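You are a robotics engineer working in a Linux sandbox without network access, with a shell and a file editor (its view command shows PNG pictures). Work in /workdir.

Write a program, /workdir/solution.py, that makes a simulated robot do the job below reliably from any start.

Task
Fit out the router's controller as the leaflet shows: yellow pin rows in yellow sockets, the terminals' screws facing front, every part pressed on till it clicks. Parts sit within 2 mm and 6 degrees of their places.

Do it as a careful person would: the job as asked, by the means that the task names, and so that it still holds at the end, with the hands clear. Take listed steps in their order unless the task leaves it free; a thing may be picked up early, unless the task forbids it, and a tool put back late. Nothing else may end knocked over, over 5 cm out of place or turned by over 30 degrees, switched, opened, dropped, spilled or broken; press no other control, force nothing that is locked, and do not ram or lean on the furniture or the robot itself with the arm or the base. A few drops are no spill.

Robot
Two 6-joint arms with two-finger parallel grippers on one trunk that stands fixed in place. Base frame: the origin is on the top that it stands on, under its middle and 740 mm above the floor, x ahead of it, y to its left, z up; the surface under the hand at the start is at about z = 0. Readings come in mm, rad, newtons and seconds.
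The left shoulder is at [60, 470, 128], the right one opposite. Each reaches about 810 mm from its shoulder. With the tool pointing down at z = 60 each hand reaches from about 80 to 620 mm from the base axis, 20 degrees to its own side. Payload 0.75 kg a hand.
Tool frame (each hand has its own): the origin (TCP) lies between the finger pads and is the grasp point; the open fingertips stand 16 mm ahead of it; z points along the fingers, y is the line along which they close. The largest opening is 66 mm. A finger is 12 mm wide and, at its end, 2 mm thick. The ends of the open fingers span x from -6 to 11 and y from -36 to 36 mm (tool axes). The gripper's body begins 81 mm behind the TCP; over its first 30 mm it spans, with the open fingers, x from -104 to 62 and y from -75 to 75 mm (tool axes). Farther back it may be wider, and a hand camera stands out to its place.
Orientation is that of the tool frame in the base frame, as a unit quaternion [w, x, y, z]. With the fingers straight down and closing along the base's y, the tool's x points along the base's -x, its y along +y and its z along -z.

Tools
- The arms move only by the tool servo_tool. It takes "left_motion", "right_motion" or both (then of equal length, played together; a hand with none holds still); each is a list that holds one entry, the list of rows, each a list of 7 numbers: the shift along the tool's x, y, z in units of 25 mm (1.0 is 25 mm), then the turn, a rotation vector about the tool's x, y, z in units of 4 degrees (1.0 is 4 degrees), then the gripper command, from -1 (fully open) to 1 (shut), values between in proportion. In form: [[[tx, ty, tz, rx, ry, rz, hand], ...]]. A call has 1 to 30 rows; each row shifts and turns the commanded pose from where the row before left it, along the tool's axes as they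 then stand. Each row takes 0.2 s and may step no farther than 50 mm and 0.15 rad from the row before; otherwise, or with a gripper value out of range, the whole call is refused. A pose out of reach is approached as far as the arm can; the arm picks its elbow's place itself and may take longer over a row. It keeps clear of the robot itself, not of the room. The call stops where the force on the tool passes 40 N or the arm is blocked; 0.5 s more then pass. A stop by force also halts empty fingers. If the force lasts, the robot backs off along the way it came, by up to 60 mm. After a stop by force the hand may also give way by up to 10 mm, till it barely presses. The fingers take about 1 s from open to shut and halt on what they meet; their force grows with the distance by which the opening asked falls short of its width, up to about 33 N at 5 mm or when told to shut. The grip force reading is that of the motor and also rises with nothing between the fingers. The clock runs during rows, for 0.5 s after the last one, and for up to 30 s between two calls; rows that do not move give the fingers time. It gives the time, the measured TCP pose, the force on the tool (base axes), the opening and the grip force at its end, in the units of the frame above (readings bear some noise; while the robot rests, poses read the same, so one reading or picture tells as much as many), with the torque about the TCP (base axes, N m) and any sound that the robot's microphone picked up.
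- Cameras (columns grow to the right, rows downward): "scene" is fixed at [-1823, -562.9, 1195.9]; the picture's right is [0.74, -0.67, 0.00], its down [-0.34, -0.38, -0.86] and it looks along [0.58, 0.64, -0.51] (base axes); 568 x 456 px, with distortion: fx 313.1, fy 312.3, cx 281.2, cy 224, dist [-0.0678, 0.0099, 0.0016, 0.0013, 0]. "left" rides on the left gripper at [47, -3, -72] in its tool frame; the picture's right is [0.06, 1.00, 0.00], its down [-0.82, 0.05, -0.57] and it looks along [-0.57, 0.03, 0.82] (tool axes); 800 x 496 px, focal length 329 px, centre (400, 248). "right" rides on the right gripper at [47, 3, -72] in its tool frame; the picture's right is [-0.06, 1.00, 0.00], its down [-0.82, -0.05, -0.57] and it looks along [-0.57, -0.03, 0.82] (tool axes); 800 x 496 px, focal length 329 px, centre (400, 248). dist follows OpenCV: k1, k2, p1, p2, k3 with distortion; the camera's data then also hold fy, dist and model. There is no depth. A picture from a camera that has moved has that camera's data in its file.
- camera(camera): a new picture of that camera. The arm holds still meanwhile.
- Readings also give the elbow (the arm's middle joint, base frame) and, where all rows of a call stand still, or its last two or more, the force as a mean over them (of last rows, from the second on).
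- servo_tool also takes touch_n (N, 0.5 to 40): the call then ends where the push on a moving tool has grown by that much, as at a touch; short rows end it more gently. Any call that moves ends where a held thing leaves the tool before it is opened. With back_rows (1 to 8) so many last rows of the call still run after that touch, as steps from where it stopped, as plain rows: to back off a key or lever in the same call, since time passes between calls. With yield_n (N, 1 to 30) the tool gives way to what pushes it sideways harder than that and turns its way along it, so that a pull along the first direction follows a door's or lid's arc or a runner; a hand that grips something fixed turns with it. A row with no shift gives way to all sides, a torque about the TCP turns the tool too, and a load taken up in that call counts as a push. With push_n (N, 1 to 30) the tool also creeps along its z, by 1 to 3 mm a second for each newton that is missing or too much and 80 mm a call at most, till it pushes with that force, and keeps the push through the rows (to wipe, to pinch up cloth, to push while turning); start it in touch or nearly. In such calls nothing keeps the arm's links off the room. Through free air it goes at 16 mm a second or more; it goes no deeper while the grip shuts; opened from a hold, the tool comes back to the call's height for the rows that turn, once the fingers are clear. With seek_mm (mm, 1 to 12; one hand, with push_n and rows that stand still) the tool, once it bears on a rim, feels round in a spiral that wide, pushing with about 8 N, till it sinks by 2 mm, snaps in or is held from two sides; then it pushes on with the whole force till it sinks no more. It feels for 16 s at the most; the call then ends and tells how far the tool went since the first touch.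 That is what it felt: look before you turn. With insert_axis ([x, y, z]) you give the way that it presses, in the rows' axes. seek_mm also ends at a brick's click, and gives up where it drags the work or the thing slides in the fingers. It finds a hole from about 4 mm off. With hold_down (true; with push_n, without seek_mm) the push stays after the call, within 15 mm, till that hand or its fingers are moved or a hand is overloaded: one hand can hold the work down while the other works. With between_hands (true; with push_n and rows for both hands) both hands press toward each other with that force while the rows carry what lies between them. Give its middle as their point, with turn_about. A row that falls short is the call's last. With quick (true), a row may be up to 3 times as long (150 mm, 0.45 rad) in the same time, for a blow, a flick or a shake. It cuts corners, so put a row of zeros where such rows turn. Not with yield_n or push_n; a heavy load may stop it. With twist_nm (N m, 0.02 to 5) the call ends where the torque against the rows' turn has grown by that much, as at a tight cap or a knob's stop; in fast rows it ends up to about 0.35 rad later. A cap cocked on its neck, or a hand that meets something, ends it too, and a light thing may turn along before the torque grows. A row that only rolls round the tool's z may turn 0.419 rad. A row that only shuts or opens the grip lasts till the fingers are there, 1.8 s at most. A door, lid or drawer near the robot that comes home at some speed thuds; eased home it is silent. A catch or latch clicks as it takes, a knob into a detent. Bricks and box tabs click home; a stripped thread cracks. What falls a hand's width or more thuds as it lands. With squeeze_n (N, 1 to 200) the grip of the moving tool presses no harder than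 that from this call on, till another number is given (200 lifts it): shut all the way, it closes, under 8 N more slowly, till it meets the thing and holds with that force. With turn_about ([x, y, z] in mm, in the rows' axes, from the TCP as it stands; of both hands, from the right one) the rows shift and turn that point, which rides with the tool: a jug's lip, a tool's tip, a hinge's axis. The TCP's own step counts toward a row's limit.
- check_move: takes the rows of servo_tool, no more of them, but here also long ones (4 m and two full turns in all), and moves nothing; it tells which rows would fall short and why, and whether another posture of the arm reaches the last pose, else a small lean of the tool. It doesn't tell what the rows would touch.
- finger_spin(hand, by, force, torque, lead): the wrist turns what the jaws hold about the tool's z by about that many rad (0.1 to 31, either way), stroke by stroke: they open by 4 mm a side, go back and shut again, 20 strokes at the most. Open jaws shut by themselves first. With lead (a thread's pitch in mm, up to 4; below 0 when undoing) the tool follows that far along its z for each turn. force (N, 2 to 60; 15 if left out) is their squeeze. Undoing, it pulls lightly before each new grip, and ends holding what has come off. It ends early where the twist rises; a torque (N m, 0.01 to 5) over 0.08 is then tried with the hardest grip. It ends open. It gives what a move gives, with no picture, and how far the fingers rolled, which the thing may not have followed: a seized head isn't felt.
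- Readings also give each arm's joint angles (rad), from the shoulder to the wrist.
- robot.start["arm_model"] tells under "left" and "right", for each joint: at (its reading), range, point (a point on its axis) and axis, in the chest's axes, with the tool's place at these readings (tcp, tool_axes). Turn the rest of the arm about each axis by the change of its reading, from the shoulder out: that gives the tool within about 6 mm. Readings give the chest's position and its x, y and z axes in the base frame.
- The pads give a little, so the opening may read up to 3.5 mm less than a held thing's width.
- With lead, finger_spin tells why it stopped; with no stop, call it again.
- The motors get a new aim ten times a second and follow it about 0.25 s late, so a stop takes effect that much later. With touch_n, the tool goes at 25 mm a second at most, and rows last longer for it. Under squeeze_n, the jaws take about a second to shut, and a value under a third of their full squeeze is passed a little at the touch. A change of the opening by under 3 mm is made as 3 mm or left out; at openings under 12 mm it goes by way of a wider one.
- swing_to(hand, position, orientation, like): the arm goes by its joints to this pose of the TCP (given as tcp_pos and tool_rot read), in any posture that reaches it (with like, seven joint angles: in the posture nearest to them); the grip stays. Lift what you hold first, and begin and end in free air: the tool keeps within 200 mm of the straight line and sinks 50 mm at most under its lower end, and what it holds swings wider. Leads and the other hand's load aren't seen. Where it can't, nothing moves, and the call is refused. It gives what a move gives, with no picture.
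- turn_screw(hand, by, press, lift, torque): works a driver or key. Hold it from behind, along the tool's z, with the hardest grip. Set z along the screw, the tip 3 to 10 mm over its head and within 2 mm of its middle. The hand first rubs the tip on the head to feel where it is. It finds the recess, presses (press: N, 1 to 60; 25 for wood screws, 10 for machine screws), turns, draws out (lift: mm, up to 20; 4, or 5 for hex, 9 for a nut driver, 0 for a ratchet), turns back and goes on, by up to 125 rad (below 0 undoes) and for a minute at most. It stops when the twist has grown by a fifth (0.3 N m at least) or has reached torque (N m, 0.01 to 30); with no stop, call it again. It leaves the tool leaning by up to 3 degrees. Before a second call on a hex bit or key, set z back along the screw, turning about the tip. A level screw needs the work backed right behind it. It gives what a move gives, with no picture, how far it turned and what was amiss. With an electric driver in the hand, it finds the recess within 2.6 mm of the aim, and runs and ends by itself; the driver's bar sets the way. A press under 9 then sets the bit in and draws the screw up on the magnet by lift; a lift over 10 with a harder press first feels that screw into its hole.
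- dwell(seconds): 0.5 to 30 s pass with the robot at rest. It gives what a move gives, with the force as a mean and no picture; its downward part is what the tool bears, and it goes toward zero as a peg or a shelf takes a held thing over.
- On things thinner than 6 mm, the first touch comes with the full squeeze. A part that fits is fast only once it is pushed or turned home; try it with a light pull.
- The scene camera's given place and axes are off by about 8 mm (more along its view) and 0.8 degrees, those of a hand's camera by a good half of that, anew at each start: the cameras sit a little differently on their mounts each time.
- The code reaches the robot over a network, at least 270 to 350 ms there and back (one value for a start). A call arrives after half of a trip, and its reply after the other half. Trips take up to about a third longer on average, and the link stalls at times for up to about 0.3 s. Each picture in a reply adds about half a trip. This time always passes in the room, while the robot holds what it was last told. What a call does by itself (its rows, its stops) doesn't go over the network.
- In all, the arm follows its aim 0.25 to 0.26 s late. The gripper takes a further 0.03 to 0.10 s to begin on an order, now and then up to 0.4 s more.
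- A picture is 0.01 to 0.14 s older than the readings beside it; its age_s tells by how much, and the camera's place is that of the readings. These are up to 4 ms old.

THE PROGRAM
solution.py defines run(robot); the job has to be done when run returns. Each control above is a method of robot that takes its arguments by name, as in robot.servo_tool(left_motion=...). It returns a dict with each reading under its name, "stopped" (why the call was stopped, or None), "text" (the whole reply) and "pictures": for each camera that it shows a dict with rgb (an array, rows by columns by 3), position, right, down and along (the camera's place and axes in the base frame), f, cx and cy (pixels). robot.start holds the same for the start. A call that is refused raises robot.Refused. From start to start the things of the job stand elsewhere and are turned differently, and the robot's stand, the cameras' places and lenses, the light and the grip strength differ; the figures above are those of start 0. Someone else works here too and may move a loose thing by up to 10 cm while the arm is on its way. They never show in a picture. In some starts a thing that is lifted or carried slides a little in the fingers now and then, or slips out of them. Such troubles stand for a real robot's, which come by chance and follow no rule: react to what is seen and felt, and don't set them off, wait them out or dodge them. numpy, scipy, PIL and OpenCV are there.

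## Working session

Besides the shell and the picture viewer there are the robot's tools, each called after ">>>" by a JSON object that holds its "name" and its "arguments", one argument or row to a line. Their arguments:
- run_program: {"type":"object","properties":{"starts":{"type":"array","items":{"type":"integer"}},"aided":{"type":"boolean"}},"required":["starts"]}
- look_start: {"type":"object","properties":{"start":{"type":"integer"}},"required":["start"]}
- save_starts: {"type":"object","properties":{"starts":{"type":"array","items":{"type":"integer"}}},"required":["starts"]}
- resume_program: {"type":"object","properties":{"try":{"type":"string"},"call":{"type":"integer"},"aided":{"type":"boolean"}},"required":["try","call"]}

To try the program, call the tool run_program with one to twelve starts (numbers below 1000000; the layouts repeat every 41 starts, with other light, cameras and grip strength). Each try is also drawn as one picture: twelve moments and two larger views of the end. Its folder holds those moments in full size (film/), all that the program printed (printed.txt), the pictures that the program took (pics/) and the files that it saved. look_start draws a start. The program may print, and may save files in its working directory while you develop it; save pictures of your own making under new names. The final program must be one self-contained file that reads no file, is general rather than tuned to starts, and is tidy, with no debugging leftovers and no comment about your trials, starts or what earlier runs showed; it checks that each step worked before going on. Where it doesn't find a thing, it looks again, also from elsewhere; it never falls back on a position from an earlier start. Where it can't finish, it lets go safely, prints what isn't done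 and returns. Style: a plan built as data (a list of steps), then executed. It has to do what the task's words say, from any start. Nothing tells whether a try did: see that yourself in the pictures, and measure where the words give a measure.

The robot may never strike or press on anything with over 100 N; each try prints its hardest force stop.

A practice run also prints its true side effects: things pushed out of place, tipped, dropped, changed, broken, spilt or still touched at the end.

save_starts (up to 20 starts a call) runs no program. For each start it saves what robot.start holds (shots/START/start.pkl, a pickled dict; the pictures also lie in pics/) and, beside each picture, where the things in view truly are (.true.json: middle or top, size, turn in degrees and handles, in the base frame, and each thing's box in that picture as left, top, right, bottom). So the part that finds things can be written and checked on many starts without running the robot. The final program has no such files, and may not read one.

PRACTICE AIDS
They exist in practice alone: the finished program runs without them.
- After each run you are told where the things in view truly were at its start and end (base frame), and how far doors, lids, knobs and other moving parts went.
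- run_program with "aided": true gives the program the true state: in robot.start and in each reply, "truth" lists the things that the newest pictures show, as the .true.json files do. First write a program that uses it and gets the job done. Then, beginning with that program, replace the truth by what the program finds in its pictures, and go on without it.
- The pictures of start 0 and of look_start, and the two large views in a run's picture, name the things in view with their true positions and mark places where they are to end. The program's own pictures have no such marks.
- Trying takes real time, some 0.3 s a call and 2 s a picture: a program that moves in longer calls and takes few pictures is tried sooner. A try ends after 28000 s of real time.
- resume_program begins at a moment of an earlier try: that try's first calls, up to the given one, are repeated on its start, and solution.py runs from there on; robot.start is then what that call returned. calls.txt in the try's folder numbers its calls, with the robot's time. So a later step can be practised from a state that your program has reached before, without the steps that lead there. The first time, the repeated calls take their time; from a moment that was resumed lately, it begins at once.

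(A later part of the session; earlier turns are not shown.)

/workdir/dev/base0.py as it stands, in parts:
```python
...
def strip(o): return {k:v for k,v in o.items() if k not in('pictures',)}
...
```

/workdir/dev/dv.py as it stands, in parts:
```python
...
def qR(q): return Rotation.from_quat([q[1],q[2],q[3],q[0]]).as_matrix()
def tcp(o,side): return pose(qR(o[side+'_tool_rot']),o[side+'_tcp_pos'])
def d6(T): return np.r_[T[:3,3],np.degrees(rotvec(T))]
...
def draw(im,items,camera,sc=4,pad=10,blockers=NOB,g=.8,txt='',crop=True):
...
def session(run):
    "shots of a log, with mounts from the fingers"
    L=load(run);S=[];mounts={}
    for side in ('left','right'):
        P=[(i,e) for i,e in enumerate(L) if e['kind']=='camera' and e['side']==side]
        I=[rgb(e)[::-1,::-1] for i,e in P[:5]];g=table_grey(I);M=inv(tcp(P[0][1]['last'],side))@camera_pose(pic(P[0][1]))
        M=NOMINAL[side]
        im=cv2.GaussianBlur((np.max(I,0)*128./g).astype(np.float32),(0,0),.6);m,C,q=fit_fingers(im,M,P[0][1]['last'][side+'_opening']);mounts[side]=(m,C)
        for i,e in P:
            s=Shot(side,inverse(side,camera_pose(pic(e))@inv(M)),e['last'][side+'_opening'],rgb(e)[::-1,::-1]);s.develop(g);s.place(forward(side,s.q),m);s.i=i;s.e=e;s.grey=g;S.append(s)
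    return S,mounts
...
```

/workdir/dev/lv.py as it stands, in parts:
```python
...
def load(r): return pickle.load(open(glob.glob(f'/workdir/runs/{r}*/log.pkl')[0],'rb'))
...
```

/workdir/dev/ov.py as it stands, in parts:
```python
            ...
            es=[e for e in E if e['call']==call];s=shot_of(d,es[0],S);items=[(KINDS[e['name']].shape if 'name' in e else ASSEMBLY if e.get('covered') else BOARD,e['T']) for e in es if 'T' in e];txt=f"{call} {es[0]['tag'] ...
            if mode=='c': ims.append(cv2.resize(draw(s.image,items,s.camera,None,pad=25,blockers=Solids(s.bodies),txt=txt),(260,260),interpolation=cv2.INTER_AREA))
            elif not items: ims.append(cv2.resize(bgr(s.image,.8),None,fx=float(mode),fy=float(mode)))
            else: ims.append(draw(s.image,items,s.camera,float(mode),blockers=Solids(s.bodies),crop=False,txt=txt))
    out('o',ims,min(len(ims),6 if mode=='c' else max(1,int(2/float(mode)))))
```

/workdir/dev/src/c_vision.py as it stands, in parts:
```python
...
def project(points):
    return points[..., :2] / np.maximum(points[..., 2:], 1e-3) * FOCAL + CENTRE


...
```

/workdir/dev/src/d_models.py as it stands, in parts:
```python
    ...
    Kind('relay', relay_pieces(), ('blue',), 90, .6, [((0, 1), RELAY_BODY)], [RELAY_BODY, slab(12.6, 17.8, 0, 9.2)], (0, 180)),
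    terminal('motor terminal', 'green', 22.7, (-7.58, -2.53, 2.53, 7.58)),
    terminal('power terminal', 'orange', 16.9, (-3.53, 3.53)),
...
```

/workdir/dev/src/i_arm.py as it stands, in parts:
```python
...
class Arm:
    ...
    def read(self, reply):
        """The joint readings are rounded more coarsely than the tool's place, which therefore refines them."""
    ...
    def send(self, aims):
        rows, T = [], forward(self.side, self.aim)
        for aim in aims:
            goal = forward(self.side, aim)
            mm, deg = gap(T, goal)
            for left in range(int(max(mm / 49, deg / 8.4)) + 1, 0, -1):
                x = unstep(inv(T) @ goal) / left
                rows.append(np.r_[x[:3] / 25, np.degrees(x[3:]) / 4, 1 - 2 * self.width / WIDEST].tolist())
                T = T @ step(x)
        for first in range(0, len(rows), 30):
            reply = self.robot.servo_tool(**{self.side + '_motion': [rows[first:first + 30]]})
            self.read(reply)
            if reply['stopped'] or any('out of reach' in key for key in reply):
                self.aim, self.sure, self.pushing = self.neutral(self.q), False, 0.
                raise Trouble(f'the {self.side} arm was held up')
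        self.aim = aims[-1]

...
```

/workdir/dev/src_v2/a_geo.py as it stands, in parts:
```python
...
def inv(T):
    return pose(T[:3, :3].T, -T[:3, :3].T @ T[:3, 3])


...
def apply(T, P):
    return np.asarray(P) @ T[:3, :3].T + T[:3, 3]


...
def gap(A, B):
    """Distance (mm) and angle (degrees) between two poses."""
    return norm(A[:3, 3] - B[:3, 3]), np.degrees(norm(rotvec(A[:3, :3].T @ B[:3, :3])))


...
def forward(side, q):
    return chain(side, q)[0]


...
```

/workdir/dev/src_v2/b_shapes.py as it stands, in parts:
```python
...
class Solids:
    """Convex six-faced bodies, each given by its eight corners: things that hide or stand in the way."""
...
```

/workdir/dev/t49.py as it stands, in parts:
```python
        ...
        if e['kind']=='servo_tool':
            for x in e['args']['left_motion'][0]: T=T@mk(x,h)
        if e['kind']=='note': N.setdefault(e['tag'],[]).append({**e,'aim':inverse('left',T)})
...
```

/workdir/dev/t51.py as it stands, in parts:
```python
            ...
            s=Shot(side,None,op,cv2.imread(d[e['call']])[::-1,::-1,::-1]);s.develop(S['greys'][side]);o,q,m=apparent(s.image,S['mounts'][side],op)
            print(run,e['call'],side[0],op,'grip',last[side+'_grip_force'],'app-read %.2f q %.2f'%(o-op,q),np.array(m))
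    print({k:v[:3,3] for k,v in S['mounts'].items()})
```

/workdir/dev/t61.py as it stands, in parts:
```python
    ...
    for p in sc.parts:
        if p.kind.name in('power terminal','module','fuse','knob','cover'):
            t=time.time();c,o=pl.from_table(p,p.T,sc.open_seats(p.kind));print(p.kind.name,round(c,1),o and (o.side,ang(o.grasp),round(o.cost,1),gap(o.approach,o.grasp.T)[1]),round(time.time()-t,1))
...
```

```bash
cd /workdir/runs/017_start3; wc -l printed.txt; sed 's/ trust / t/; s/ share / s/; s/, /,/g' printed.txt | head -150 | cut -c1-170
```

```text
457 printed.txt
26 surveyed board [270.85   1.91   0.  ] rel[420,312,14]0.82 dri[437,284,11]0.80 mod[347,267,20]0.79 mot[313,210,21]0.83 mot[271,199,23]0.68 mot[257,247,21]0.80 fus[320,3
28 examine driver t0.79 s1.00 moved [0.6,-1.6,1.8,-1.8,1.9,0.2]
28 PICK driver side left cost 0.58 at [191.0,39.0,13.0] tilt 177.96 width 20.3 opening 34.3 lean 2.04
30 close_in driver t0.61 s1.00 moved [-0.2,0.3,-1.6,-2.1,1.4,-0.6]
32 close_in driver t0.81 s1.00 moved [0.3,-0.4,0.5,0.4,-0.4,0.0]
33 miss miss [0.07,-0.38,-0.4]
34 gripped opening 19.6 width 20.3
36 inspect driver t0.72 s0.93 moved [-0.8,-0.0,0.5,-0.4,-0.2,-0.0]
36 PASS driver side right cost 0.3 width 11.1 opening 25.1
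39 inspect driver t0.72 s0.93 moved [-0.3,0.1,0.5,0.1,-1.3,-0.0]
43 close_in driver t0.73 s1.00 moved [-1.9,1.0,2.2,-0.3,-1.5,0.9]
45 close_in driver t0.84 s1.00 moved [0.5,-0.3,0.3,-0.2,-0.3,-0.1]
47 close_in driver t0.82 s1.00 moved [0.1,-0.3,0.5,-0.4,0.3,-0.2]
48 miss miss [0.3,-0.27,0.19]
49 gripped opening 10.2 width 11.1
53 inspect driver t0.85 s0.78 moved [-0.1,0.0,-0.7,-0.1,0.5,0.1]
53 SEAT driver side right cost 0.0 y 0.0 opening 25.2 tool [2.3,0.0,28.3,-0.1,179.5,-0.1]
57 board edges 0.86 covered False moved [0.9,0.6,2.2,0.1,0.2,-0.1]
57 inspect driver t0.82 s0.78 moved [-0.0,-0.0,-0.0,0.1,-0.4,0.2]
57 gauge miss [0.23,-0.56,26.27] worst 0.64 tilt 0.26
59 board edges 0.84 covered False moved [0.2,-0.0,0.2,0.0,-0.0,0.0]
59 inspect driver t0.77 s0.78 moved [0.0,0.0,-0.1,0.0,0.0,0.0]
59 gauge miss [0.46,0.54,10.96] worst 0.77 tilt 0.07
61 board edges 0.84 covered False moved [-0.0,-0.1,-0.0,0.0,-0.0,0.0]
61 inspect driver t0.79 s0.78 moved [-0.0,-0.0,0.1,-0.0,0.1,-0.1]
61 gauge miss [1.2,0.07,5.43] worst 1.2 tilt 0.17
62 pressed force 14 clicks 0 z 47.97
63 pressed force 22 clicks 0 z 45.49
64 pressed force 29 clicks 1 z 41.71
68 board edges 0.85 covered False moved [-0.4,0.0,-0.0,-0.0,0.0,0.0]
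68 check driver t0.82 s1.00 moved [-0.1,-0.4,-1.5,-1.5,-0.6,-0.9]
68 gauge miss [-0.03,-0.65,-1.5] worst 0.81 tilt 0.56
68 SEATED clicked True miss 0.81 height -1.5 t0.82
71 examine driver t0.71 s1.00 moved [0.3,-0.3,0.1,2.2,-0.1,-0.1]
71 PICK driver side left cost 0.58 at [164.0,76.0,11.0] tilt 177.77 width 20.3 opening 34.3 lean 2.23
73 close_in driver t0.80 s1.00 moved [1.0,0.8,-2.3,0.2,-1.3,-0.7]
75 close_in driver t0.80 s1.00 moved [-0.1,-0.1,0.3,0.2,0.4,0.2]
76 miss miss [0.69,1.29,0.12]
77 gripped opening 19.6 width 20.3
79 inspect driver t0.74 s0.92 moved [-0.8,-0.0,0.1,-0.1,-1.5,-0.1]
79 PASS driver side right cost 0.3 width 11.1 opening 25.1
82 inspect driver t0.65 s0.92 moved [0.2,-0.0,-0.3,0.2,0.7,0.1]
84 close_in driver t0.76 s1.00 moved [-1.3,1.4,-0.1,0.4,-0.5,0.1]
86 close_in driver t0.67 s1.00 moved [0.5,0.1,0.1,0.8,-0.3,0.4]
88 close_in driver t0.68 s1.00 moved [-0.1,0.1,-0.0,-0.2,-0.1,-0.1]
89 miss miss [-0.84,-0.59,-0.19]
90 gripped opening 10.3 width 11.1
95 inspect driver t0.87 s0.79 moved [1.2,0.1,-1.4,-0.6,0.3,0.1]
95 SEAT driver side right cost 0.0 y -46.0 opening 25.3 tool [3.7,0.1,27.6,-0.2,179.7,-1.0]
98 board edges 0.85 covered False moved [0.9,0.8,2.3,0.1,0.2,-0.1]
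98 inspect driver t0.84 s0.79 moved [-0.1,-0.0,0.1,-0.1,-0.5,-0.1]
98 gauge miss [-1.66,0.24,27.0] worst 1.72 tilt 0.22
100 board edges 0.8 covered False moved [-0.1,-0.2,-0.1,0.0,-0.0,0.0]
100 inspect driver t0.82 s0.79 moved [-0.0,-0.0,0.1,-0.2,-0.0,0.0]
100 gauge miss [-1.07,0.02,11.46] worst 1.09 tilt 0.08
102 board edges 0.79 covered False moved [0.3,-0.1,-0.1,-0.0,0.0,-0.0]
102 inspect driver t0.85 s0.79 moved [-0.0,-0.0,0.0,0.3,-0.0,0.0]
102 gauge miss [0.44,-0.02,5.64] worst 0.49 tilt 0.08
103 pressed force 14 clicks 0 z 45.42
104 pressed force 22 clicks 1 z 41.13
108 board edges 0.87 covered False moved [0.1,0.1,0.0,-0.1,0.0,0.0]
108 check driver t0.82 s1.00 moved [0.1,-0.4,-0.9,-1.5,-0.5,-0.5]
108 gauge miss [0.23,-0.68,-0.91] worst 0.81 tilt 0.5
108 SEATED clicked True miss 0.81 height -0.91 t0.82
111 examine driver t0.74 s1.00 moved [2.7,-2.1,-1.7,1.0,3.1,-0.8]
111 PICK driver side left cost 0.65 at [440.0,282.0,10.0] tilt 176.99 width 15.3 opening 29.3 lean 13.44
113 close_in driver t0.84 s1.00 moved [-1.6,1.4,-2.5,0.3,-0.3,0.6]
115 close_in driver t0.94 s1.00 moved [0.4,0.1,0.0,0.0,-0.2,0.0]
116 miss miss [0.0,-1.06,-0.79]
117 gripped opening 14.4 width 15.3
119 inspect driver t0.84 s0.87 moved [0.0,0.1,0.2,0.3,-1.0,-0.0]
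119 PASS driver side right cost 0.59 width 14.2 opening 28.2
122 inspect driver t0.69 s0.78 moved [-0.3,0.0,0.4,-0.1,-0.4,0.0]
124 close_in driver t0.73 s1.00 moved [0.8,1.2,0.1,2.3,-2.6,1.7]
126 close_in driver t0.80 s1.00 moved [-0.6,-0.5,0.5,0.5,0.1,-0.2]
128 close_in driver t0.79 s1.00 moved [-0.2,-0.3,0.0,0.1,1.5,-0.2]
129 miss miss [1.59,0.66,-0.01]
130 miss miss [-0.18,-0.64,0.04]
131 gripped opening 12.9 width 14.2
135 inspect driver t0.43 s0.72 moved [-0.2,0.0,0.6,-0.7,1.2,-0.1]
135 SEAT driver side right cost 0.12 y 46.0 opening 27.9 tool [0.2,-5.7,29.8,-119.6,-119.7,-13.8]
139 board edges 0.79 covered False moved [1.0,-0.1,2.0,0.3,0.2,0.0]
139 inspect driver t0.75 s0.78 moved [2.8,0.1,0.2,0.5,1.5,0.1]
139 gauge miss [-0.08,2.36,27.52] worst 2.38 tilt 0.33
141 board edges 0.8 covered False moved [0.0,0.0,0.1,0.1,0.0,-0.0]
141 inspect driver t0.74 s0.78 moved [0.1,0.0,-0.0,0.0,0.3,0.1]
141 gauge miss [-0.32,-0.41,8.81] worst 0.55 tilt 0.07
143 board edges 0.81 covered False moved [-0.1,0.2,0.1,-0.0,0.0,-0.0]
143 inspect driver t0.68 s0.79 moved [0.4,-0.0,-0.1,0.1,0.1,-0.2]
143 gauge miss [0.58,1.95,7.95] worst 2.12 tilt 0.27
145 board edges 0.79 covered False moved [-0.1,-0.0,0.1,-0.0,-0.0,0.0]
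145 inspect driver t0.60 s0.82 moved [1.3,0.0,0.1,0.1,2.1,0.2]
145 gauge miss [0.83,0.77,12.42] worst 1.16 tilt 0.6
147 board edges 0.84 covered False moved [0.2,-0.2,0.1,0.1,0.0,-0.0]
147 inspect driver t0.65 s0.73 moved [-3.6,0.0,-1.2,-0.1,-3.0,0.2]
147 gauge miss [-0.64,-5.95,11.15] worst 6.01 tilt 0.79
149 board edges 0.78 covered False moved [0.1,0.1,-0.1,-0.1,0.0,0.0]
149 inspect driver t0.69 s0.79 moved [2.4,-0.0,1.0,0.1,1.2,-0.2]
149 gauge miss [-1.3,1.42,10.88] worst 1.94 tilt 0.36
151 board edges 0.8 covered False moved [-0.0,0.1,-0.0,0.0,-0.0,0.0]
151 inspect driver t0.70 s0.79 moved [0.2,0.0,-0.0,-0.1,-0.1,-0.2]
151 gauge miss [-0.46,1.71,8.89] worst 1.81 tilt 0.28
153 board edges 0.78 covered False moved [-0.1,-0.0,-0.2,0.0,-0.0,0.0]
153 inspect driver t0.70 s0.72 moved [-2.4,0.0,-1.1,-0.1,-3.0,0.2]
153 gauge miss [0.13,-4.93,12.65] worst 4.97 tilt 0.71
155 board edges 0.77 covered False moved [-0.1,-0.1,0.0,-0.0,0.0,0.0]
155 inspect driver t0.68 s0.79 moved [2.4,-0.0,1.0,0.1,2.6,-0.0]
155 gauge miss [-0.55,1.46,9.77] worst 1.61 tilt 0.66
157 board edges 0.8 covered False moved [0.2,0.2,0.1,0.0,-0.1,-0.0]
157 inspect driver t0.66 s0.73 moved [-2.2,0.0,-0.9,-0.0,-3.8,-0.1]
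157 gauge miss [0.1,-6.35,10.38] worst 6.39 tilt 0.91
159 board edges 0.78 covered False moved [-0.1,0.0,-0.3,-0.0,0.0,-0.0]
159 inspect driver t0.68 s0.73 moved [0.0,0.0,-0.1,-0.1,-0.7,-0.0]
159 gauge miss [1.43,-4.7,5.07] worst 4.94 tilt 0.31
161 board edges 0.8 covered False moved [-0.0,-0.0,-0.1,-0.0,0.0,-0.0]
161 inspect driver t0.69 s0.72 moved [-0.0,0.0,-0.0,0.0,-0.5,-0.0]
161 gauge miss [1.3,-4.8,7.32] worst 4.98 tilt 0.3
163 board edges 0.79 covered False moved [-0.1,0.0,-0.3,-0.0,0.0,-0.0]
163 inspect driver t0.67 s0.72 moved [-0.1,-0.0,-0.0,0.1,0.2,-0.0]
163 gauge miss [1.45,-4.59,7.79] worst 4.85 tilt 0.1
165 board edges 0.8 covered False moved [0.1,-0.1,0.1,0.0,-0.0,-0.0]
165 inspect driver t0.67 s0.72 moved [-0.0,0.0,0.0,0.0,0.7,-0.2]
165 gauge miss [1.35,-4.42,8.03] worst 4.67 tilt 0.05
167 board edges 0.79 covered False moved [-0.1,-0.1,0.1,0.0,-0.0,0.0]
167 inspect driver t0.72 s0.78 moved [1.7,-0.2,1.4,0.7,4.4,0.2]
167 gauge miss [1.91,-0.74,4.56] worst 2.06 tilt 1.18
168 pressed force 14 clicks 0 z 44.95
169 pressed force 22 clicks 0 z 45.05
170 pressed force 29 clicks 0 z 45.05
172 board edges 0.79 covered False moved [0.0,0.2,0.2,-0.0,-0.0,0.0]
172 inspect driver t0.74 s0.78 moved [0.5,0.0,-1.1,-0.0,-0.9,0.0]
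172 gauge miss [-1.02,-1.44,1.63] worst 1.85 tilt 0.83
174 TAMP driver side left cost 0.0
178 close_in driver t0.90 s1.00 moved [1.5,-3.2,0.8,-0.5,-0.8,-0.3]
180 close_in driver t0.80 s0.74 moved [-0.3,-0.1,0.3,0.0,-0.0,0.1]
183 pressed force 14 clicks 0 z 52.59
184 pressed force 22 clicks 0 z 52.57
185 pressed force 29 clicks 0 z 52.51
189 board edges 0.87 covered False moved [0.6,-0.9,2.5,0.0,0.2,-0.0]
189 check driver t0.87 s1.00 moved [-0.6,1.0,-2.3,-0.6,-0.2,-0.4]
189 gauge miss [-0.45,-2.68,0.59] worst 2.76 tilt 0.28
189 SEATED clicked False miss 2.76 height 0.59 t0.87
Trying again: the driver is not home.
192 examine driver t0.81 s1.00 moved [0.7,-0.0,-1.0,0.2,-0.2,0.5]
192 PICK driver side left cost 0.3 at [306.0,44.0,25.0] tilt 0.79 width 11.1 opening 25.1 lean 0.79
194 close_in driver t0.89 s1.00 moved [0.6,-0.1,-0.6,-0.2,0.2,0.4]
196 close_in driver t0.89 s1.00 moved [0.1,0.0,-0.2,0.0,-0.0,-0.3]
197 miss miss [0.31,0.11,0.36]
198 gripped opening 10.2 width 11.1
200 inspect driver t0.80 s0.77 moved [-0.7,-0.0,-0.6,0.5,-1.0,-0.1]
```

```bash
cd /workdir/dev; cat > sm.py <<'E'
# sm.py run [from to] : compact log
import sys,re,glob
f=glob.glob(f'/workdir/runs/{sys.argv[1]}*/printed.txt')
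for p in sorted(f):
    L=[l.rstrip() for l in open(p) if l.strip()]
    if len(f)>1: print('==',p.split('/')[-2])
    short=lambda l:l.replace(' trust ',' t').replace(' share ',' s').replace(', ',',').replace(' covered False','').replace(' covered True','').replace('miss miss','miss').replace('gauge miss','gauge').replace(' side ',' ').replace('motor terminal','motor').replace('power terminal','power').replace(' moved ',' ').replace('.0,',',').replace('.0]',']')
    if len(sys.argv)>3:
        a,b=int(sys.argv[2]),int(sys.argv[3]);n=0
        for l in L:
            m=re.match(r'(\d+) ',l);n=int(m[1]) if m else n
            if a<=n<=b and not (' board edges' in l and float(l.split()[3])>.6 and len(sys.argv)==4): print(short(l)[:200])
        continue
    out='';g=0;F=''
    for l in L:
        w=l.split()
        if w[0].isdigit():
            if w[1]=='PICK': out+=f"\n{w[0]} {w[2][:6]}{l.split(' at ')[1].split(' tilt')[0].replace('.0','').replace(' ','')}/{float(l.split(' tilt ')[1].split()[0]):.0f} {l.split(' side ')[1][0]}"
            elif w[1] in('PASS','PUT','TAMP','SEAT'): out+=f' {w[0]}{w[1].lower()}';g=0
            elif w[1]=='gauge': g+=1
            elif w[1]=='search': out+=' ?'
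            elif w[1]=='pressed': F=w[3]
            elif w[1]=='SEATED': out+=f" g{g} F{F} {'ok' if w[3]=='True' else 'NOCLICK'} m{float(w[5]):.1f} h{float(w[7]):.1f}";F=''
        elif w[0]!='Fitted:': out+=' !'+l.replace('Trying again: ','').replace('the ','')[:300 if 'File' in l or 'Error' in l else 60]
    print(out.strip())
E
python3 sm.py 017 | head -40; python3 ov.py 017_start3 c 135 139 145 147 149 159 167 172 189 
```

```text
28 driver[191,39,13]/178 l 36pass 53seat g4 F29 ok m0.8 h-1.5
71 driver[164,76,11]/178 l 79pass 95seat g4 F22 ok m0.8 h-0.9
111 driver[440,282,10]/177 l 119pass 135seat 174tamp g1 F29 NOCLICK m2.8 h0.6 !driver is not home.
192 driver[306,44,25]/1 l 200seat g4 F22 ok m0.5 h-0.5
214 module[348,265,19]/1 l 222seat 236tamp g1 F29 NOCLICK m1.2 h4.4 !module is not home.
253 module[266,9,25]/9 l !left arm was held up. 263seat g4 F29 ok m0.3 h2.1
280 relay[421,312,9]/91 l 289pass 304seat 319tamp g1 F35 ok m1.2 h2.7
336 fuse[322,356,2]/86 l 344pass 358seat !fuse is not in hand as expected. !While backing off, fuse is not in hand as expected. 377seat !fuse is not in hand as expected. !While backing off, fuse is not in hand as expected. 381put !fuse is not where it was. !fuse is not where it was.
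392 fuse[130,27,10]/90 l !fuse is not as expected.
397 fuse[130,24,11]/89 l !fuse is not as expected.
401 fuse[130,24,11]/90 l 411pass 426seat !fuse is not in hand as expected. 433seat !fuse is not in hand as expected. 440put
447 fuse[109,10,4]/87 l 457put
463 fuse[118,-1,5]/87 l 474pass !grip on fuse is not right. 491pass !grip on fuse is not right. 510pass 526seat !fuse is not in hand as expected. !While backing off, fuse is not in hand as expected. 544put
550 fuse[114,-22,3]/87 l 562put
569 fuse[117,30,4]/87 l 580put !Not done: fuse, motor terminals, power terminal, cover, fan, !calls 586 real 970 cpu 139
```

View /tmp/v/o.png

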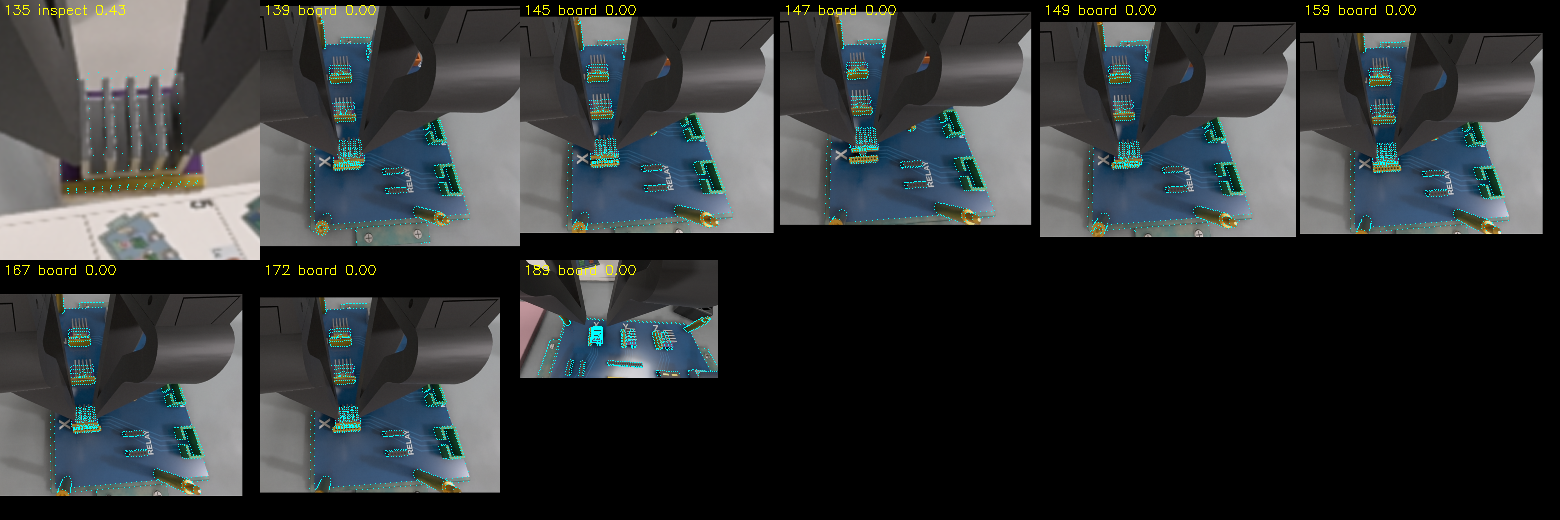

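```bash
cd /workdir/dev; python3 - <<'E'
s=open('ov.py').read()
s=s.replace("""if mode=='c': ims.append(cv2.resize(draw(s.image,items,s.camera,None,pad=25,blockers=Solids(s.bodies),txt=txt),(260,260),interpolation=cv2.INTER_AREA))""",
"""if mode[0]=='c':
                items=items[::-1];txt=f"{call} {es[-1]['tag']} {es[-1].get('trust',0):.2f}";n=int(mode[1:] or 260);p=project(apply(inv(s.camera)@items[0][1],items[0][0].points));r=np.ptp(p,axis=0).max()/2+18
                ims.append(cv2.resize(draw(s.image,items,s.camera,n/2/r,crop=r,blockers=Solids(s.bodies),txt=txt),(n,n),interpolation=cv2.INTER_AREA))""").replace("6 if mode=='c'","1560//int(mode[1:] or 260) if mode[0]=='c'")
open('ov.py','w').write(s)
E
python3 ov.py 017_start3 c390 139 145 147 149 159 167 172 189 
```

```text
(no output)
```

View /tmp/v/o.png

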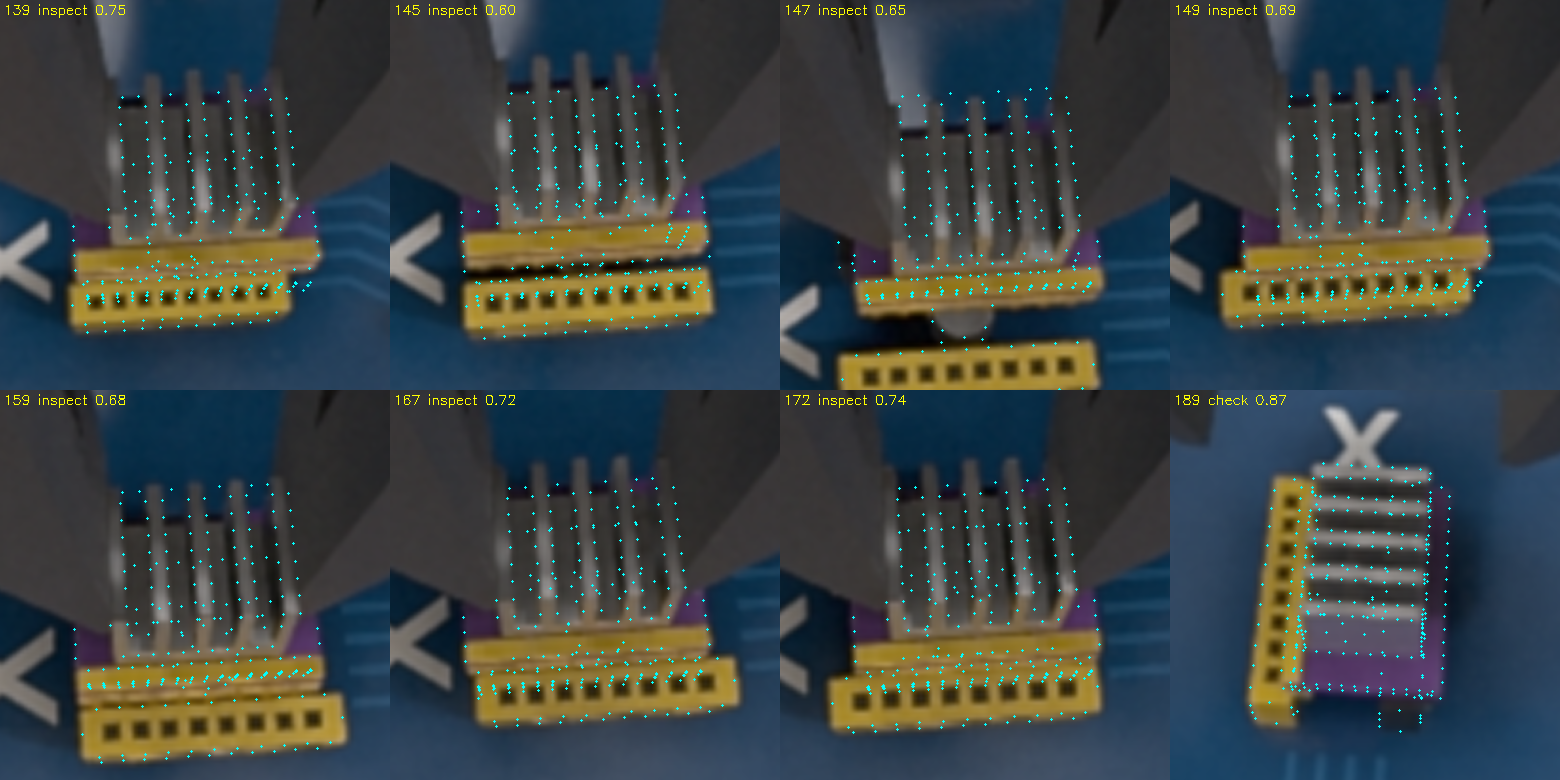

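```bash
cd /workdir/dev; python3 sm.py 017 222 380 | grep -v -e close_in -e ' miss \[' | cut -c1-120; python3 ov.py 017_start3 c312 228 230 235 250 277 310 312 318 333 358 362 364 366 370 374
```

```text
222 inspect module t0.74 s0.95 [-0.4,-0,-0,-0.8,-0.5,-0.1]
222 SEAT module left cost 0.02 y 8.0 opening 32.1 tool [0.2,-2.3,19.7,-126.7,-126.5,0.3]
225 inspect module t0.71 s0.95 [-0.2,-0,0.2,-0.9,-0,0]
225 gauge [-0.73,1.2,25.61] worst 1.43 tilt 0.4
227 inspect module t0.68 s0.95 [0.2,-0,-0.3,-0.3,0.2,-0.1]
227 gauge [0.22,-0.04,11.46] worst 0.29 tilt 0.29
229 inspect module t0.70 s0.95 [0.1,0,-0.2,-0.2,0.2,-0]
229 gauge [0.06,-0.68,6.01] worst 0.69 tilt 0.19
230 pressed force 14 clicks 0 z 39.92
231 pressed force 22 clicks 0 z 37.33
232 pressed force 29 clicks 0 z 37.31
234 inspect module t0.78 s0.95 [-1,0,-0.4,-0.2,-2.9,-0.2]
234 gauge [0.15,-1.19,3.47] worst 1.26 tilt 2.3
236 TAMP module left cost 0.0
244 pressed force 14 clicks 0 z 48.67
245 pressed force 22 clicks 0 z 48.57
246 pressed force 29 clicks 0 z 47.98
250 check module t0.82 s1.00 [-0.8,1.6,-3.4,-1.4,0.2,-0.1]
250 gauge [-1.07,-0.31,4.44] worst 1.16 tilt 5.6
250 SEATED clicked False miss 1.16 height 4.44 t0.82
Trying again: the module is not home.
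253 examine module t0.88 s1.00 [0.2,-0.2,-1.3,-1.4,-0.6,-0.7]
253 PICK module left cost 0.58 at [266,9,25] tilt 9.35 width 18.0 opening 32.0 lean 9.35
259 gripped opening 19.2 width 18.0
Trying again: the left arm was held up.
263 inspect module t0.79 s0.95 [-0.5,-0,1,-1.5,-0.9,-0.3]
263 SEAT module left cost 0.13 y 8.0 opening 32.1 tool [-0.3,2.3,20.7,-126.7,127.3,-2.7]
266 inspect module t0.80 s0.96 [-0.1,0,0.1,0.1,0.2,0]
266 gauge [-0.83,0.09,24.05] worst 0.89 tilt 0.04
268 inspect module t0.76 s0.95 [-0,0,0,0.1,-0.1,0]
268 gauge [-0.64,-0.63,12.79] worst 1.02 tilt 0.12
270 inspect module t0.77 s0.96 [0,-0,0,0.1,0.2,0]
270 gauge [0.1,-0.86,5.93] worst 0.89 tilt 0.38
271 pressed force 14 clicks 0 z 40.75
272 pressed force 22 clicks 0 z 38.46
273 pressed force 29 clicks 1 z 37.16
277 check module t0.85 s1.00 [-0,0.3,2.1,-2.4,0.3,0.7]
277 gauge [-0.05,-0.07,2.13] worst 0.33 tilt 1.58
277 SEATED clicked True miss 0.33 height 2.13 t0.85
Fitted: processor module.
280 examine relay t0.91 s1.00 [0.7,1,-1,172.6,-50.8,1.4]
280 PICK relay left cost 0.54 at [421,312,9] tilt 91.14 width 19.7 opening 33.7 lean 13.87
287 gripped opening 18.9 width 19.7
289 inspect relay t0.91 s0.87 [-1.7,0,0.5,0.4,1.5,0]
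289 PASS relay right cost 0.57 width 15.6 opening 29.6
292 inspect relay t0.76 s0.87 [-0,-0,-0.1,-0.2,-0.5,0]
300 gripped opening 15.1 width 15.6
304 inspect relay t0.78 s0.90 [0.8,0,0.3,-0.7,-1.2,0.2]
304 SEAT relay right cost 0.18 y 66.0 opening 30.1 tool [0.2,-3.9,30,-118,-118.6,-16.2]
307 inspect relay t0.41 s0.90 [0,0.2,0.1,-0.5,-0.1,-0.2]
307 gauge [-0.19,1.12,27.6] worst 1.14 tilt 0.19
309 inspect relay t0.39 s0.90 [-0.2,0,0.3,-0.2,0.4,-0.1]
309 gauge [0.96,0.21,10.11] worst 1.01 tilt 0.29
311 inspect relay t0.37 s0.90 [-0.1,0,0.4,-0.4,0.5,0.1]
311 gauge [0.31,0.28,5.88] worst 0.42 tilt 0.37
312 pressed force 14 clicks 0 z 49.57
313 pressed force 22 clicks 0 z 48.85
314 pressed force 29 clicks 0 z 47.13
315 pressed force 35 clicks 0 z 46.59
317 inspect relay t0.39 s0.89 [2.1,-0.1,-1.7,2,7.1,0.3]
317 gauge [-0.02,0.62,2.94] worst 0.77 tilt 2.67
319 TAMP relay left cost 0.0
327 pressed force 14 clicks 0 z 55.84
328 pressed force 22 clicks 0 z 55.64
329 pressed force 29 clicks 0 z 55.44
330 pressed force 35 clicks 0 z 55.05
334 check relay t0.92 s1.00 [-1.4,1.9,-2.7,-4.5,-1.3,-0.1]
334 gauge [-1.12,-0.44,2.66] worst 1.25 tilt 0.86
334 SEATED clicked True miss 1.25 height 2.66 t0.92
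Fitted: relay.
336 examine fuse t0.83 s1.00 [2,-0.9,-0.8,0.3,-0.9,-0.2]
336 PICK fuse left cost 1.93 at [322,356,2] tilt 86.15 width 19.0 opening 27.5 lean 3.85
342 gripped opening 18.1 width 19.0
344 inspect fuse t0.93 s0.91 [-1.1,0,0,0,0,-0.1]
344 PASS fuse right cost 0.49 width 4.7 opening 18.7
346 inspect fuse t0.89 s0.91 [0.1,-0,-0,0.1,1.8,-0.1]
354 gripped opening 4.3 width 4.7
358 inspect fuse t0.60 s0.81 [1,-0.1,-0.6,0.8,1.4,-0.2]
358 SEAT fuse right cost 0.0 y -41.0 opening 19.3 tool [0.2,3.1,27.9,-126.7,127.3,2.5]
360 inspect fuse t0.68 s0.81 [0.3,-0.2,-0.5,1.6,2,-0.3]
360 gauge [-0.43,-0.43,28.24] worst 0.66 tilt 0.55
362 inspect fuse t0.64 s0.81 [1.5,0.3,-2.1,0,2.2,1.1]
362 gauge [-0.94,-2.7,13.44] worst 2.9 tilt 0.65
364 inspect fuse t0.68 s0.80 [1.2,0,-1.7,0.8,1.6,0.3]
364 gauge [-0.08,-0.9,13.56] worst 0.91 tilt 0.47
366 inspect fuse t0.65 s0.80 [-0.1,0.3,-0.1,-2,-1.3,1.6]
366 gauge [1.05,0.52,11.07] worst 1.35 tilt 0.4
367 pressed force 14 clicks 0 z 48.65
368 pressed force 22 clicks 0 z 46.4
369 pressed force 29 clicks 0 z 43.12
370 pressed force 35 clicks 0 z 42.22
372 inspect fuse t0.29 s0.79 [-2.7,-0,-2.7,-0.2,-0.1,-0.4]
372 gauge [-0.44,-3.05,7.11] worst 3.09 tilt 0.32
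374 inspect fuse t0.07 s0.78 [2.2,-0.2,1,0.8,-0.4,-0.1]
Trying again: the fuse is not in the hand as expected.
377 inspect fuse t0.02 s0.79 [0.5,0,-0.3,0.1,-1.2,-0.2]
While backing off,the fuse is not in the hand as expected.
377 SEAT fuse right cost 0.07 y -41.0 opening 19.3 tool [0.4,2.6,21,-126.6,122.6,7.5]
379 inspect fuse t0.05 s0.78 [0.1,0.2,0.1,-1.6,-1.7,0.4]
Trying again: the fuse is not in the hand as expected.
```

View /tmp/v/o.png

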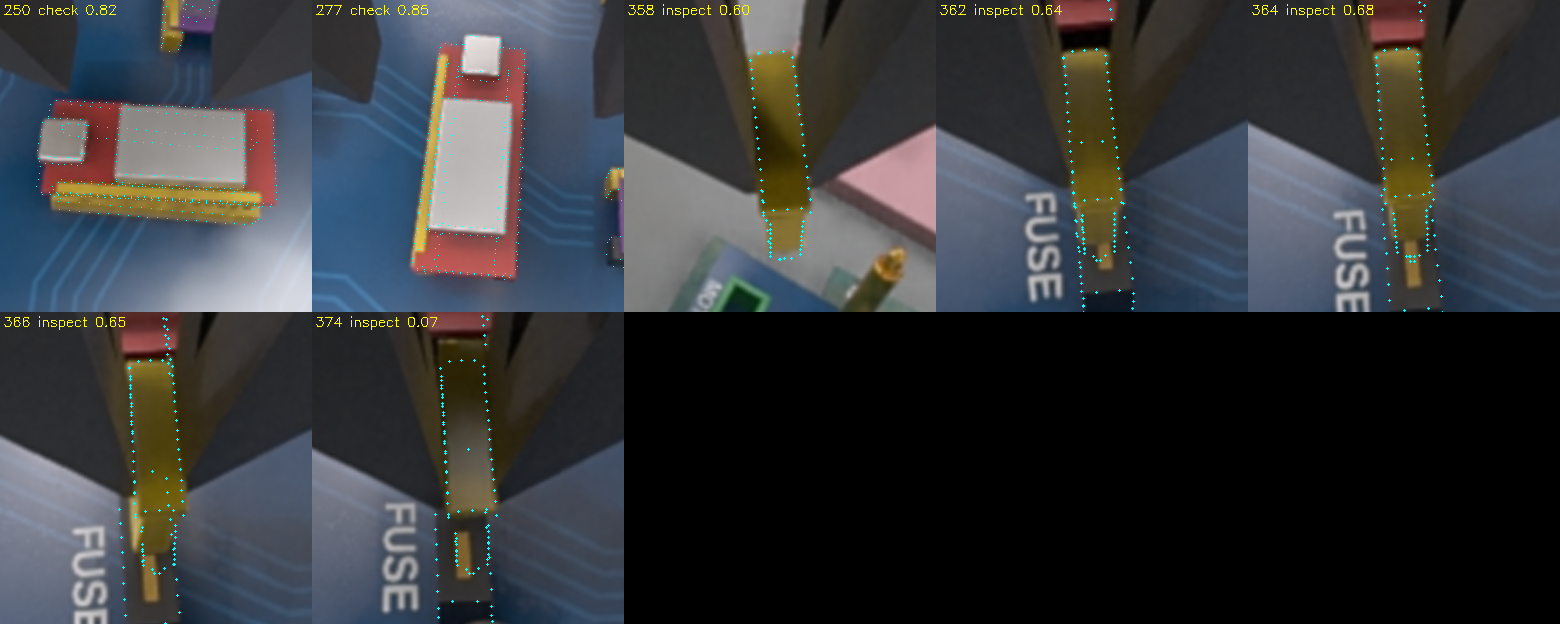

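```bash
cd /workdir/dev; cat > tr.py <<'E'
# tr.py run name from to : truth and forces
from dv import *
L=load(sys.argv[1]);name=sys.argv[2];a,b=map(int,sys.argv[3:5]);last=None
for e in L:
    if 'call' in e and isinstance(e.get('o'),dict) and a<=e['call']<=b:
        o=e['o']
        if e['kind']=='camera':
            t=[(t['centre'],t['yaw'],t['tilt']) for t in o.get('truth',[]) if name in t['name']] if isinstance(o.get('truth'),list) else o.get('truth');print(e['call'],'truth',str(t).replace('.0','').replace(' ',''))
        elif e['kind']=='servo_tool':
            s='left' if 'left_motion' in e['args'] else 'right';print(e['call'],s[0],len(e['args'][s+'_motion'][0]),o[s+'_tcp_pos'],'F',o[s+'_force'],'op',o[s+'_opening'],o[s+'_grip_force'],o.get('heard',''),(o['stopped'] or '')[:90])
E
python3 tr.py 017_start3 module 228 250;python3 tr.py 017_start3 module 269 277; python3 tr.py 017_start3 relay 310 334; python3 tr.py 017_start3 fuse 363 374
```

```text
228 l 9 [263.4, 5.9, 39.0] F [2.3, -4.5, 11.0] op 17.1 31.6  
229 truth [([262,7,26],-90,0)]
230 l 5 [263.4, 6.0, 38.7] F [1.5, -3.6, 13.7] op 17.1 31.0  
231 l 5 [263.3, 6.7, 36.1] F [1.0, -4.6, 20.5] op 17.1 30.7  
232 l 5 [263.2, 6.8, 36.1] F [-0.3, -0.9, 25.5] op 17.1 31.3  
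233 l 5 [263.2, 6.9, 36.1] F [-2.6, 3.0, -1.8] op 17.1 31.4  stopped in row 5 (left hand): the force on the tool passed its limit at 40 N (the readings
234 truth [([262,8,23],-90,6)]
235 l 1 [262.8, 6.7, 36.1] F [1.5, -5.0, 1.2] op 32.1 0.0  
236 l 10 [264.1, 6.7, 71.0] F [4.2, -7.6, 2.0] op 32.1 0.0  
238 l 18 [265.7, 7.8, 86.7] F [3.8, -8.8, 1.4] op 0.0 24.0  
239 truth [([262,8,23],-90,6)]
240 l 8 [266.7, 13.6, 65.5] F [1.6, -4.8, 1.1] op 0.0 24.0  
241 truth [([262,8,23],-90,6)]
242 l 7 [266.0, 13.1, 55.5] F [2.3, -4.1, 0.0] op 0.0 24.0  
243 l 9 [266.3, 14.3, 47.8] F [-0.3, 1.9, 5.8] op 0.0 24.0  
244 l 5 [266.2, 14.9, 47.4] F [4.0, -9.0, 12.9] op 0.0 23.8  
245 l 5 [266.1, 15.0, 47.3] F [1.5, -4.8, 19.7] op 0.0 23.5  
246 l 5 [266.2, 14.8, 46.7] F [6.0, -13.4, 27.7] op 0.0 24.1  
247 l 5 [266.4, 15.9, 46.7] F [0.3, 1.9, 0.9] op 0.0 0.0  stopped in row 5 (left hand): the force on the tool passed its limit at 40 N (the readings
248 l 1 [266.3, 16.2, 46.9] F [-0.6, 2.4, -0.2] op 19.9 0.1  
249 l 10 [267.5, 18.8, 80.9] F [2.3, -4.7, 0.6] op 19.9 0.1  
250 truth [([262,9,22],-90,7)]
269 l 9 [262.8, 12.2, 40.2] F [-0.2, 0.1, 6.5] op 17.1 30.9  
270 truth [([262,8,26],-90,1)]
271 l 5 [262.8, 12.4, 39.5] F [3.2, -7.6, 14.5] op 17.1 31.8  
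272 l 5 [262.7, 13.2, 37.2] F [3.3, -5.3, 16.7] op 17.1 31.3  
273 l 5 [262.8, 13.4, 35.9] F [6.1, -13.9, 29.8] op 17.1 30.8 snap 
274 l 5 [262.9, 13.4, 35.9] F [-0.7, 1.1, 1.1] op 17.1 30.9  
275 l 1 [264.2, 13.4, 36.2] F [-1.8, 2.8, -0.2] op 32.1 0.0  
276 l 10 [264.4, 13.6, 76.5] F [0.1, 0.7, -2.1] op 32.1 0.1  
277 truth [([262,9,21],-89,1)]
310 r 9 [264.7, 57.4, 46.7] F [-4.9, -13.1, 1.8] op 15.1 30.7  
311 truth [([262,66,30],-90,2)]
312 r 5 [263.8, 56.8, 45.0] F [9.0, 24.6, 10.9] op 15.0 31.4  
313 r 5 [264.3, 55.7, 44.3] F [8.4, 18.9, 18.5] op 14.8 30.4  
314 r 5 [264.6, 54.7, 42.6] F [9.1, 22.8, 23.7] op 14.8 31.5  
315 r 5 [264.4, 54.0, 42.1] F [6.1, 17.4, 28.9] op 14.8 31.3  
316 r 5 [264.6, 54.9, 41.5] F [-6.2, -15.9, 6.1] op 14.8 31.3  
317 truth [([262,65,26],-90,8)]
318 r 1 [266.8, 60.7, 42.9] F [-4.1, -9.7, -0.6] op 29.8 0.1  
319 r 10 [267.3, 49.3, 78.7] F [4.9, 10.9, 1.2] op 29.8 0.0  
320 r 20 [275.8, -396.7, 270.2] F [0.1, 0.1, 0.2] op 29.8 0.0  
321 l 17 [265.5, 68.2, 93.5] F [1.7, -2.5, -0.9] op 0.0 24.1  
322 truth [([262,65,26],-90,8)]
323 l 8 [265.9, 62.8, 72.4] F [0.9, -0.3, -1.4] op 0.0 24.3  
324 truth [([262,65,26],-90,8)]
325 l 7 [266.5, 61.9, 62.4] F [1.5, -2.0, -0.5] op 0.0 24.4  
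326 l 9 [265.9, 62.9, 55.1] F [1.6, -3.8, 10.7] op 0.0 23.8  
327 l 5 [265.8, 62.9, 55.0] F [0.2, 2.3, 12.9] op 0.0 24.5  
328 l 5 [265.7, 62.7, 54.8] F [-0.8, 0.9, 20.5] op 0.0 24.1  
329 l 5 [265.4, 62.7, 54.6] F [3.6, -5.7, 32.0] op 0.0 24.4  
330 l 5 [265.4, 63.3, 54.2] F [-0.2, 1.6, 34.4] op 0.0 24.0  
331 l 5 [264.9, 67.7, 53.7] F [-2.8, 4.6, -2.6] op 0.0 23.9 snap 
332 l 1 [266.2, 69.0, 54.0] F [0.4, -0.6, 1.8] op 19.8 0.0  
333 l 10 [266.7, 62.5, 94.3] F [-0.1, 1.8, -1.2] op 19.9 0.0  
334 truth [([262,66,24],-90,3)]
363 r 7 [265.6, -39.5, 48.9] F [-1.3, -2.4, 0.1] op 4.3 31.1  
364 truth [([262,-37,30],-90,6)]
365 r 9 [267.3, -39.4, 46.2] F [0.4, -1.6, 14.7] op 4.3 30.7  
366 truth [([263,-36,27],-90,11)]
367 r 5 [267.3, -39.4, 46.1] F [3.3, 4.2, 12.4] op 4.3 30.4  
368 r 5 [266.3, -41.9, 43.9] F [0.9, 0.5, 19.3] op 4.3 31.0  
369 r 5 [265.7, -44.7, 40.7] F [5.6, 8.3, 29.2] op 4.3 31.0  
370 r 5 [265.6, -45.1, 39.8] F [6.6, 14.8, 30.4] op 4.3 30.6  
371 r 5 [265.6, -45.1, 39.1] F [-0.9, -4.6, 3.9] op 4.3 30.7  
372 truth [([262,-39,26],-90,29)]
373 r 7 [266.0, -40.9, 42.4] F [0.9, 3.0, -0.1] op 4.3 30.8  
374 truth [([262,-36,29],-89,28)]
```

```bash
cd /workdir/dev; export OMP_NUM_THREADS=1; cat > t62.py <<'E'
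from dv import *
import os
for r in sorted(glob.glob(f'/workdir/runs/{sys.argv[1]}*')):
  L=load(r.split('/')[-1]);E=[];prev={}
  for e in L:
    if e['kind']=='debug' and e['tag']=='follow':
        s=e['arm'];e['len']=gap(forward(s,prev[s]),forward(s,e['q']))[0] if s in prev else 99;prev[s]=e['q'];e['x']=forward(s,e['q'])[:3,3]-forward(s,e['q']+e['miss'])[:3,3];E.append(e)
  for s in('left','right'):
    for nm,sel in(('long',lambda e:e['free'] and e['len']>45),('short',lambda e:e['free'] and e['len']<=45),('touch',lambda e:not e['free'])):
        A=[e for e in E if e['arm']==s and sel(e)]
        if not A: continue
        M=np.array([e['miss'] for e in A])*1e3;S=np.array([e['sense'] for e in A]);X=np.array([e['x'] for e in A])
        print(s,nm,len(A),'mean',M.mean(0).round(1),'lag',(M*S).mean(0).round(1),'sd',M.std(0).round(1),'xyz',X.mean(0).round(1),X.std(0).round(1))
    print('   bias',(A[-1]['bias']*1e3).round(1),'band',(A[-1]['band']*1e3).round(1))
E
python3 t62.py 017; python3 tr.py 017_start3 module 258 262;  python3 tr.py 017_start3 fuse 553 560
```

```text
left long 53 mean [ 0.2 -0.5  1.2 -0.8 -0.7  0.3] lag [0.4 0.4 0.2 1.  0.9 0.2] sd [1.7 2.6 4.  3.9 3.7 3.7] xyz [-0.1 -0.  -0.2] [0.7 0.7 1.1]
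left short 82 mean [-0.1 -0.2 -0.4  0.3  0.2 -1. ] lag [ 0.2  0.1 -0.   0.3  0.9  0.4] sd [1.1 3.6 3.  2.4 2.8 3.9] xyz [-0.1  0.1 -0.3] [0.6 0.7 2. ]
left touch 20 mean [-1.4  4.3  0.5  2.8 -1.1 -1.2] lag [1.  3.8 0.  0.3 1.2 2.3] sd [1.8 3.  2.4 3.4 2.5 3.6] xyz [ 0.3 -0.5  2.3] [0.8 0.6 1.3]
   bias [ 2.2  4.1 -0.1 -4.1 -2.8  0.5] band [1.4 9.2 7.8 0.9 1.5 0. ]
right long 42 mean [ 0.4 -0.4 -0.1 -0.4  0.1  0.2] lag [ 0.7  0.5 -0.1  2.4  0.3  0.9] sd [2.  3.6 3.7 4.  2.8 4.1] xyz [ 0.3  0.  -0.1] [1.  0.8 1.4]
right short 72 mean [ 0.2 -0.4  0.5  0.7 -0.6 -0.8] lag [ 0.6  0.   0.3  0.8 -0.4  0.2] sd [1.5 2.3 3.4 3.6 2.9 4.2] xyz [ 0.1 -0.2 -0.2] [0.8 1.  1.3]
right touch 14 mean [ 1.3  6.2  1.6 -0.8 -2.8  0.4] lag [-0.2  5.7 -0.3 -0.1  0.9  1.2] sd [1.6 3.7 3.2 4.4 4.2 2.8] xyz [0.6 0.3 3.6] [0.8 1.4 2.3]
   bias [ 8.4 -3.9 10.3 -0.6 -7.7 -2.1] band [1.4 9.4 4.5 0.9 1.5 0. ]
258 l 8 [263.4, 15.1, 35.4] F [3.6, -7.6, 0.3] op 31.9 0.0  
259 l 1 [263.2, 15.0, 35.3] F [-0.2, -1.3, 0.1] op 19.2 31.4  
260 l 10 [264.7, 13.5, 46.0] F [0.8, -1.9, 3.3] op 17.1 30.9  stopped in row 5 (left hand): the force on the tool passed its limit at 54 N (the readings
261 l 1 [265.0, 13.4, 43.6] F [0.4, -1.7, 3.2] op 17.1 31.0  
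262 l 9 [263.5, 16.5, 54.5] F [-1.4, 4.7, -3.1] op 17.1 31.0  
553 truth [([110,-24,2],-71,87)]
554 l 8 [130.7, -16.7, 28.4] F [3.3, -9.8, -0.4] op 33.1 0.1  
555 truth [([110,-24,2],-71,87)]
556 l 8 [124.8, -18.1, 18.0] F [3.6, -5.9, 2.0] op 33.0 0.0  
557 l 8 [125.0, -19.2, 17.8] F [-1.1, 13.9, 7.6] op 32.5 0.1  
558 l 8 [124.8, -19.2, 17.7] F [0.7, 3.3, 7.9] op 33.1 0.2  
559 l 8 [124.9, -19.5, 17.7] F [-0.2, 5.1, 5.1] op 33.1 0.0  
560 l 1 [124.9, -20.0, 17.7] F [-0.9, 5.2, 4.4] op 18.1 30.8  
```

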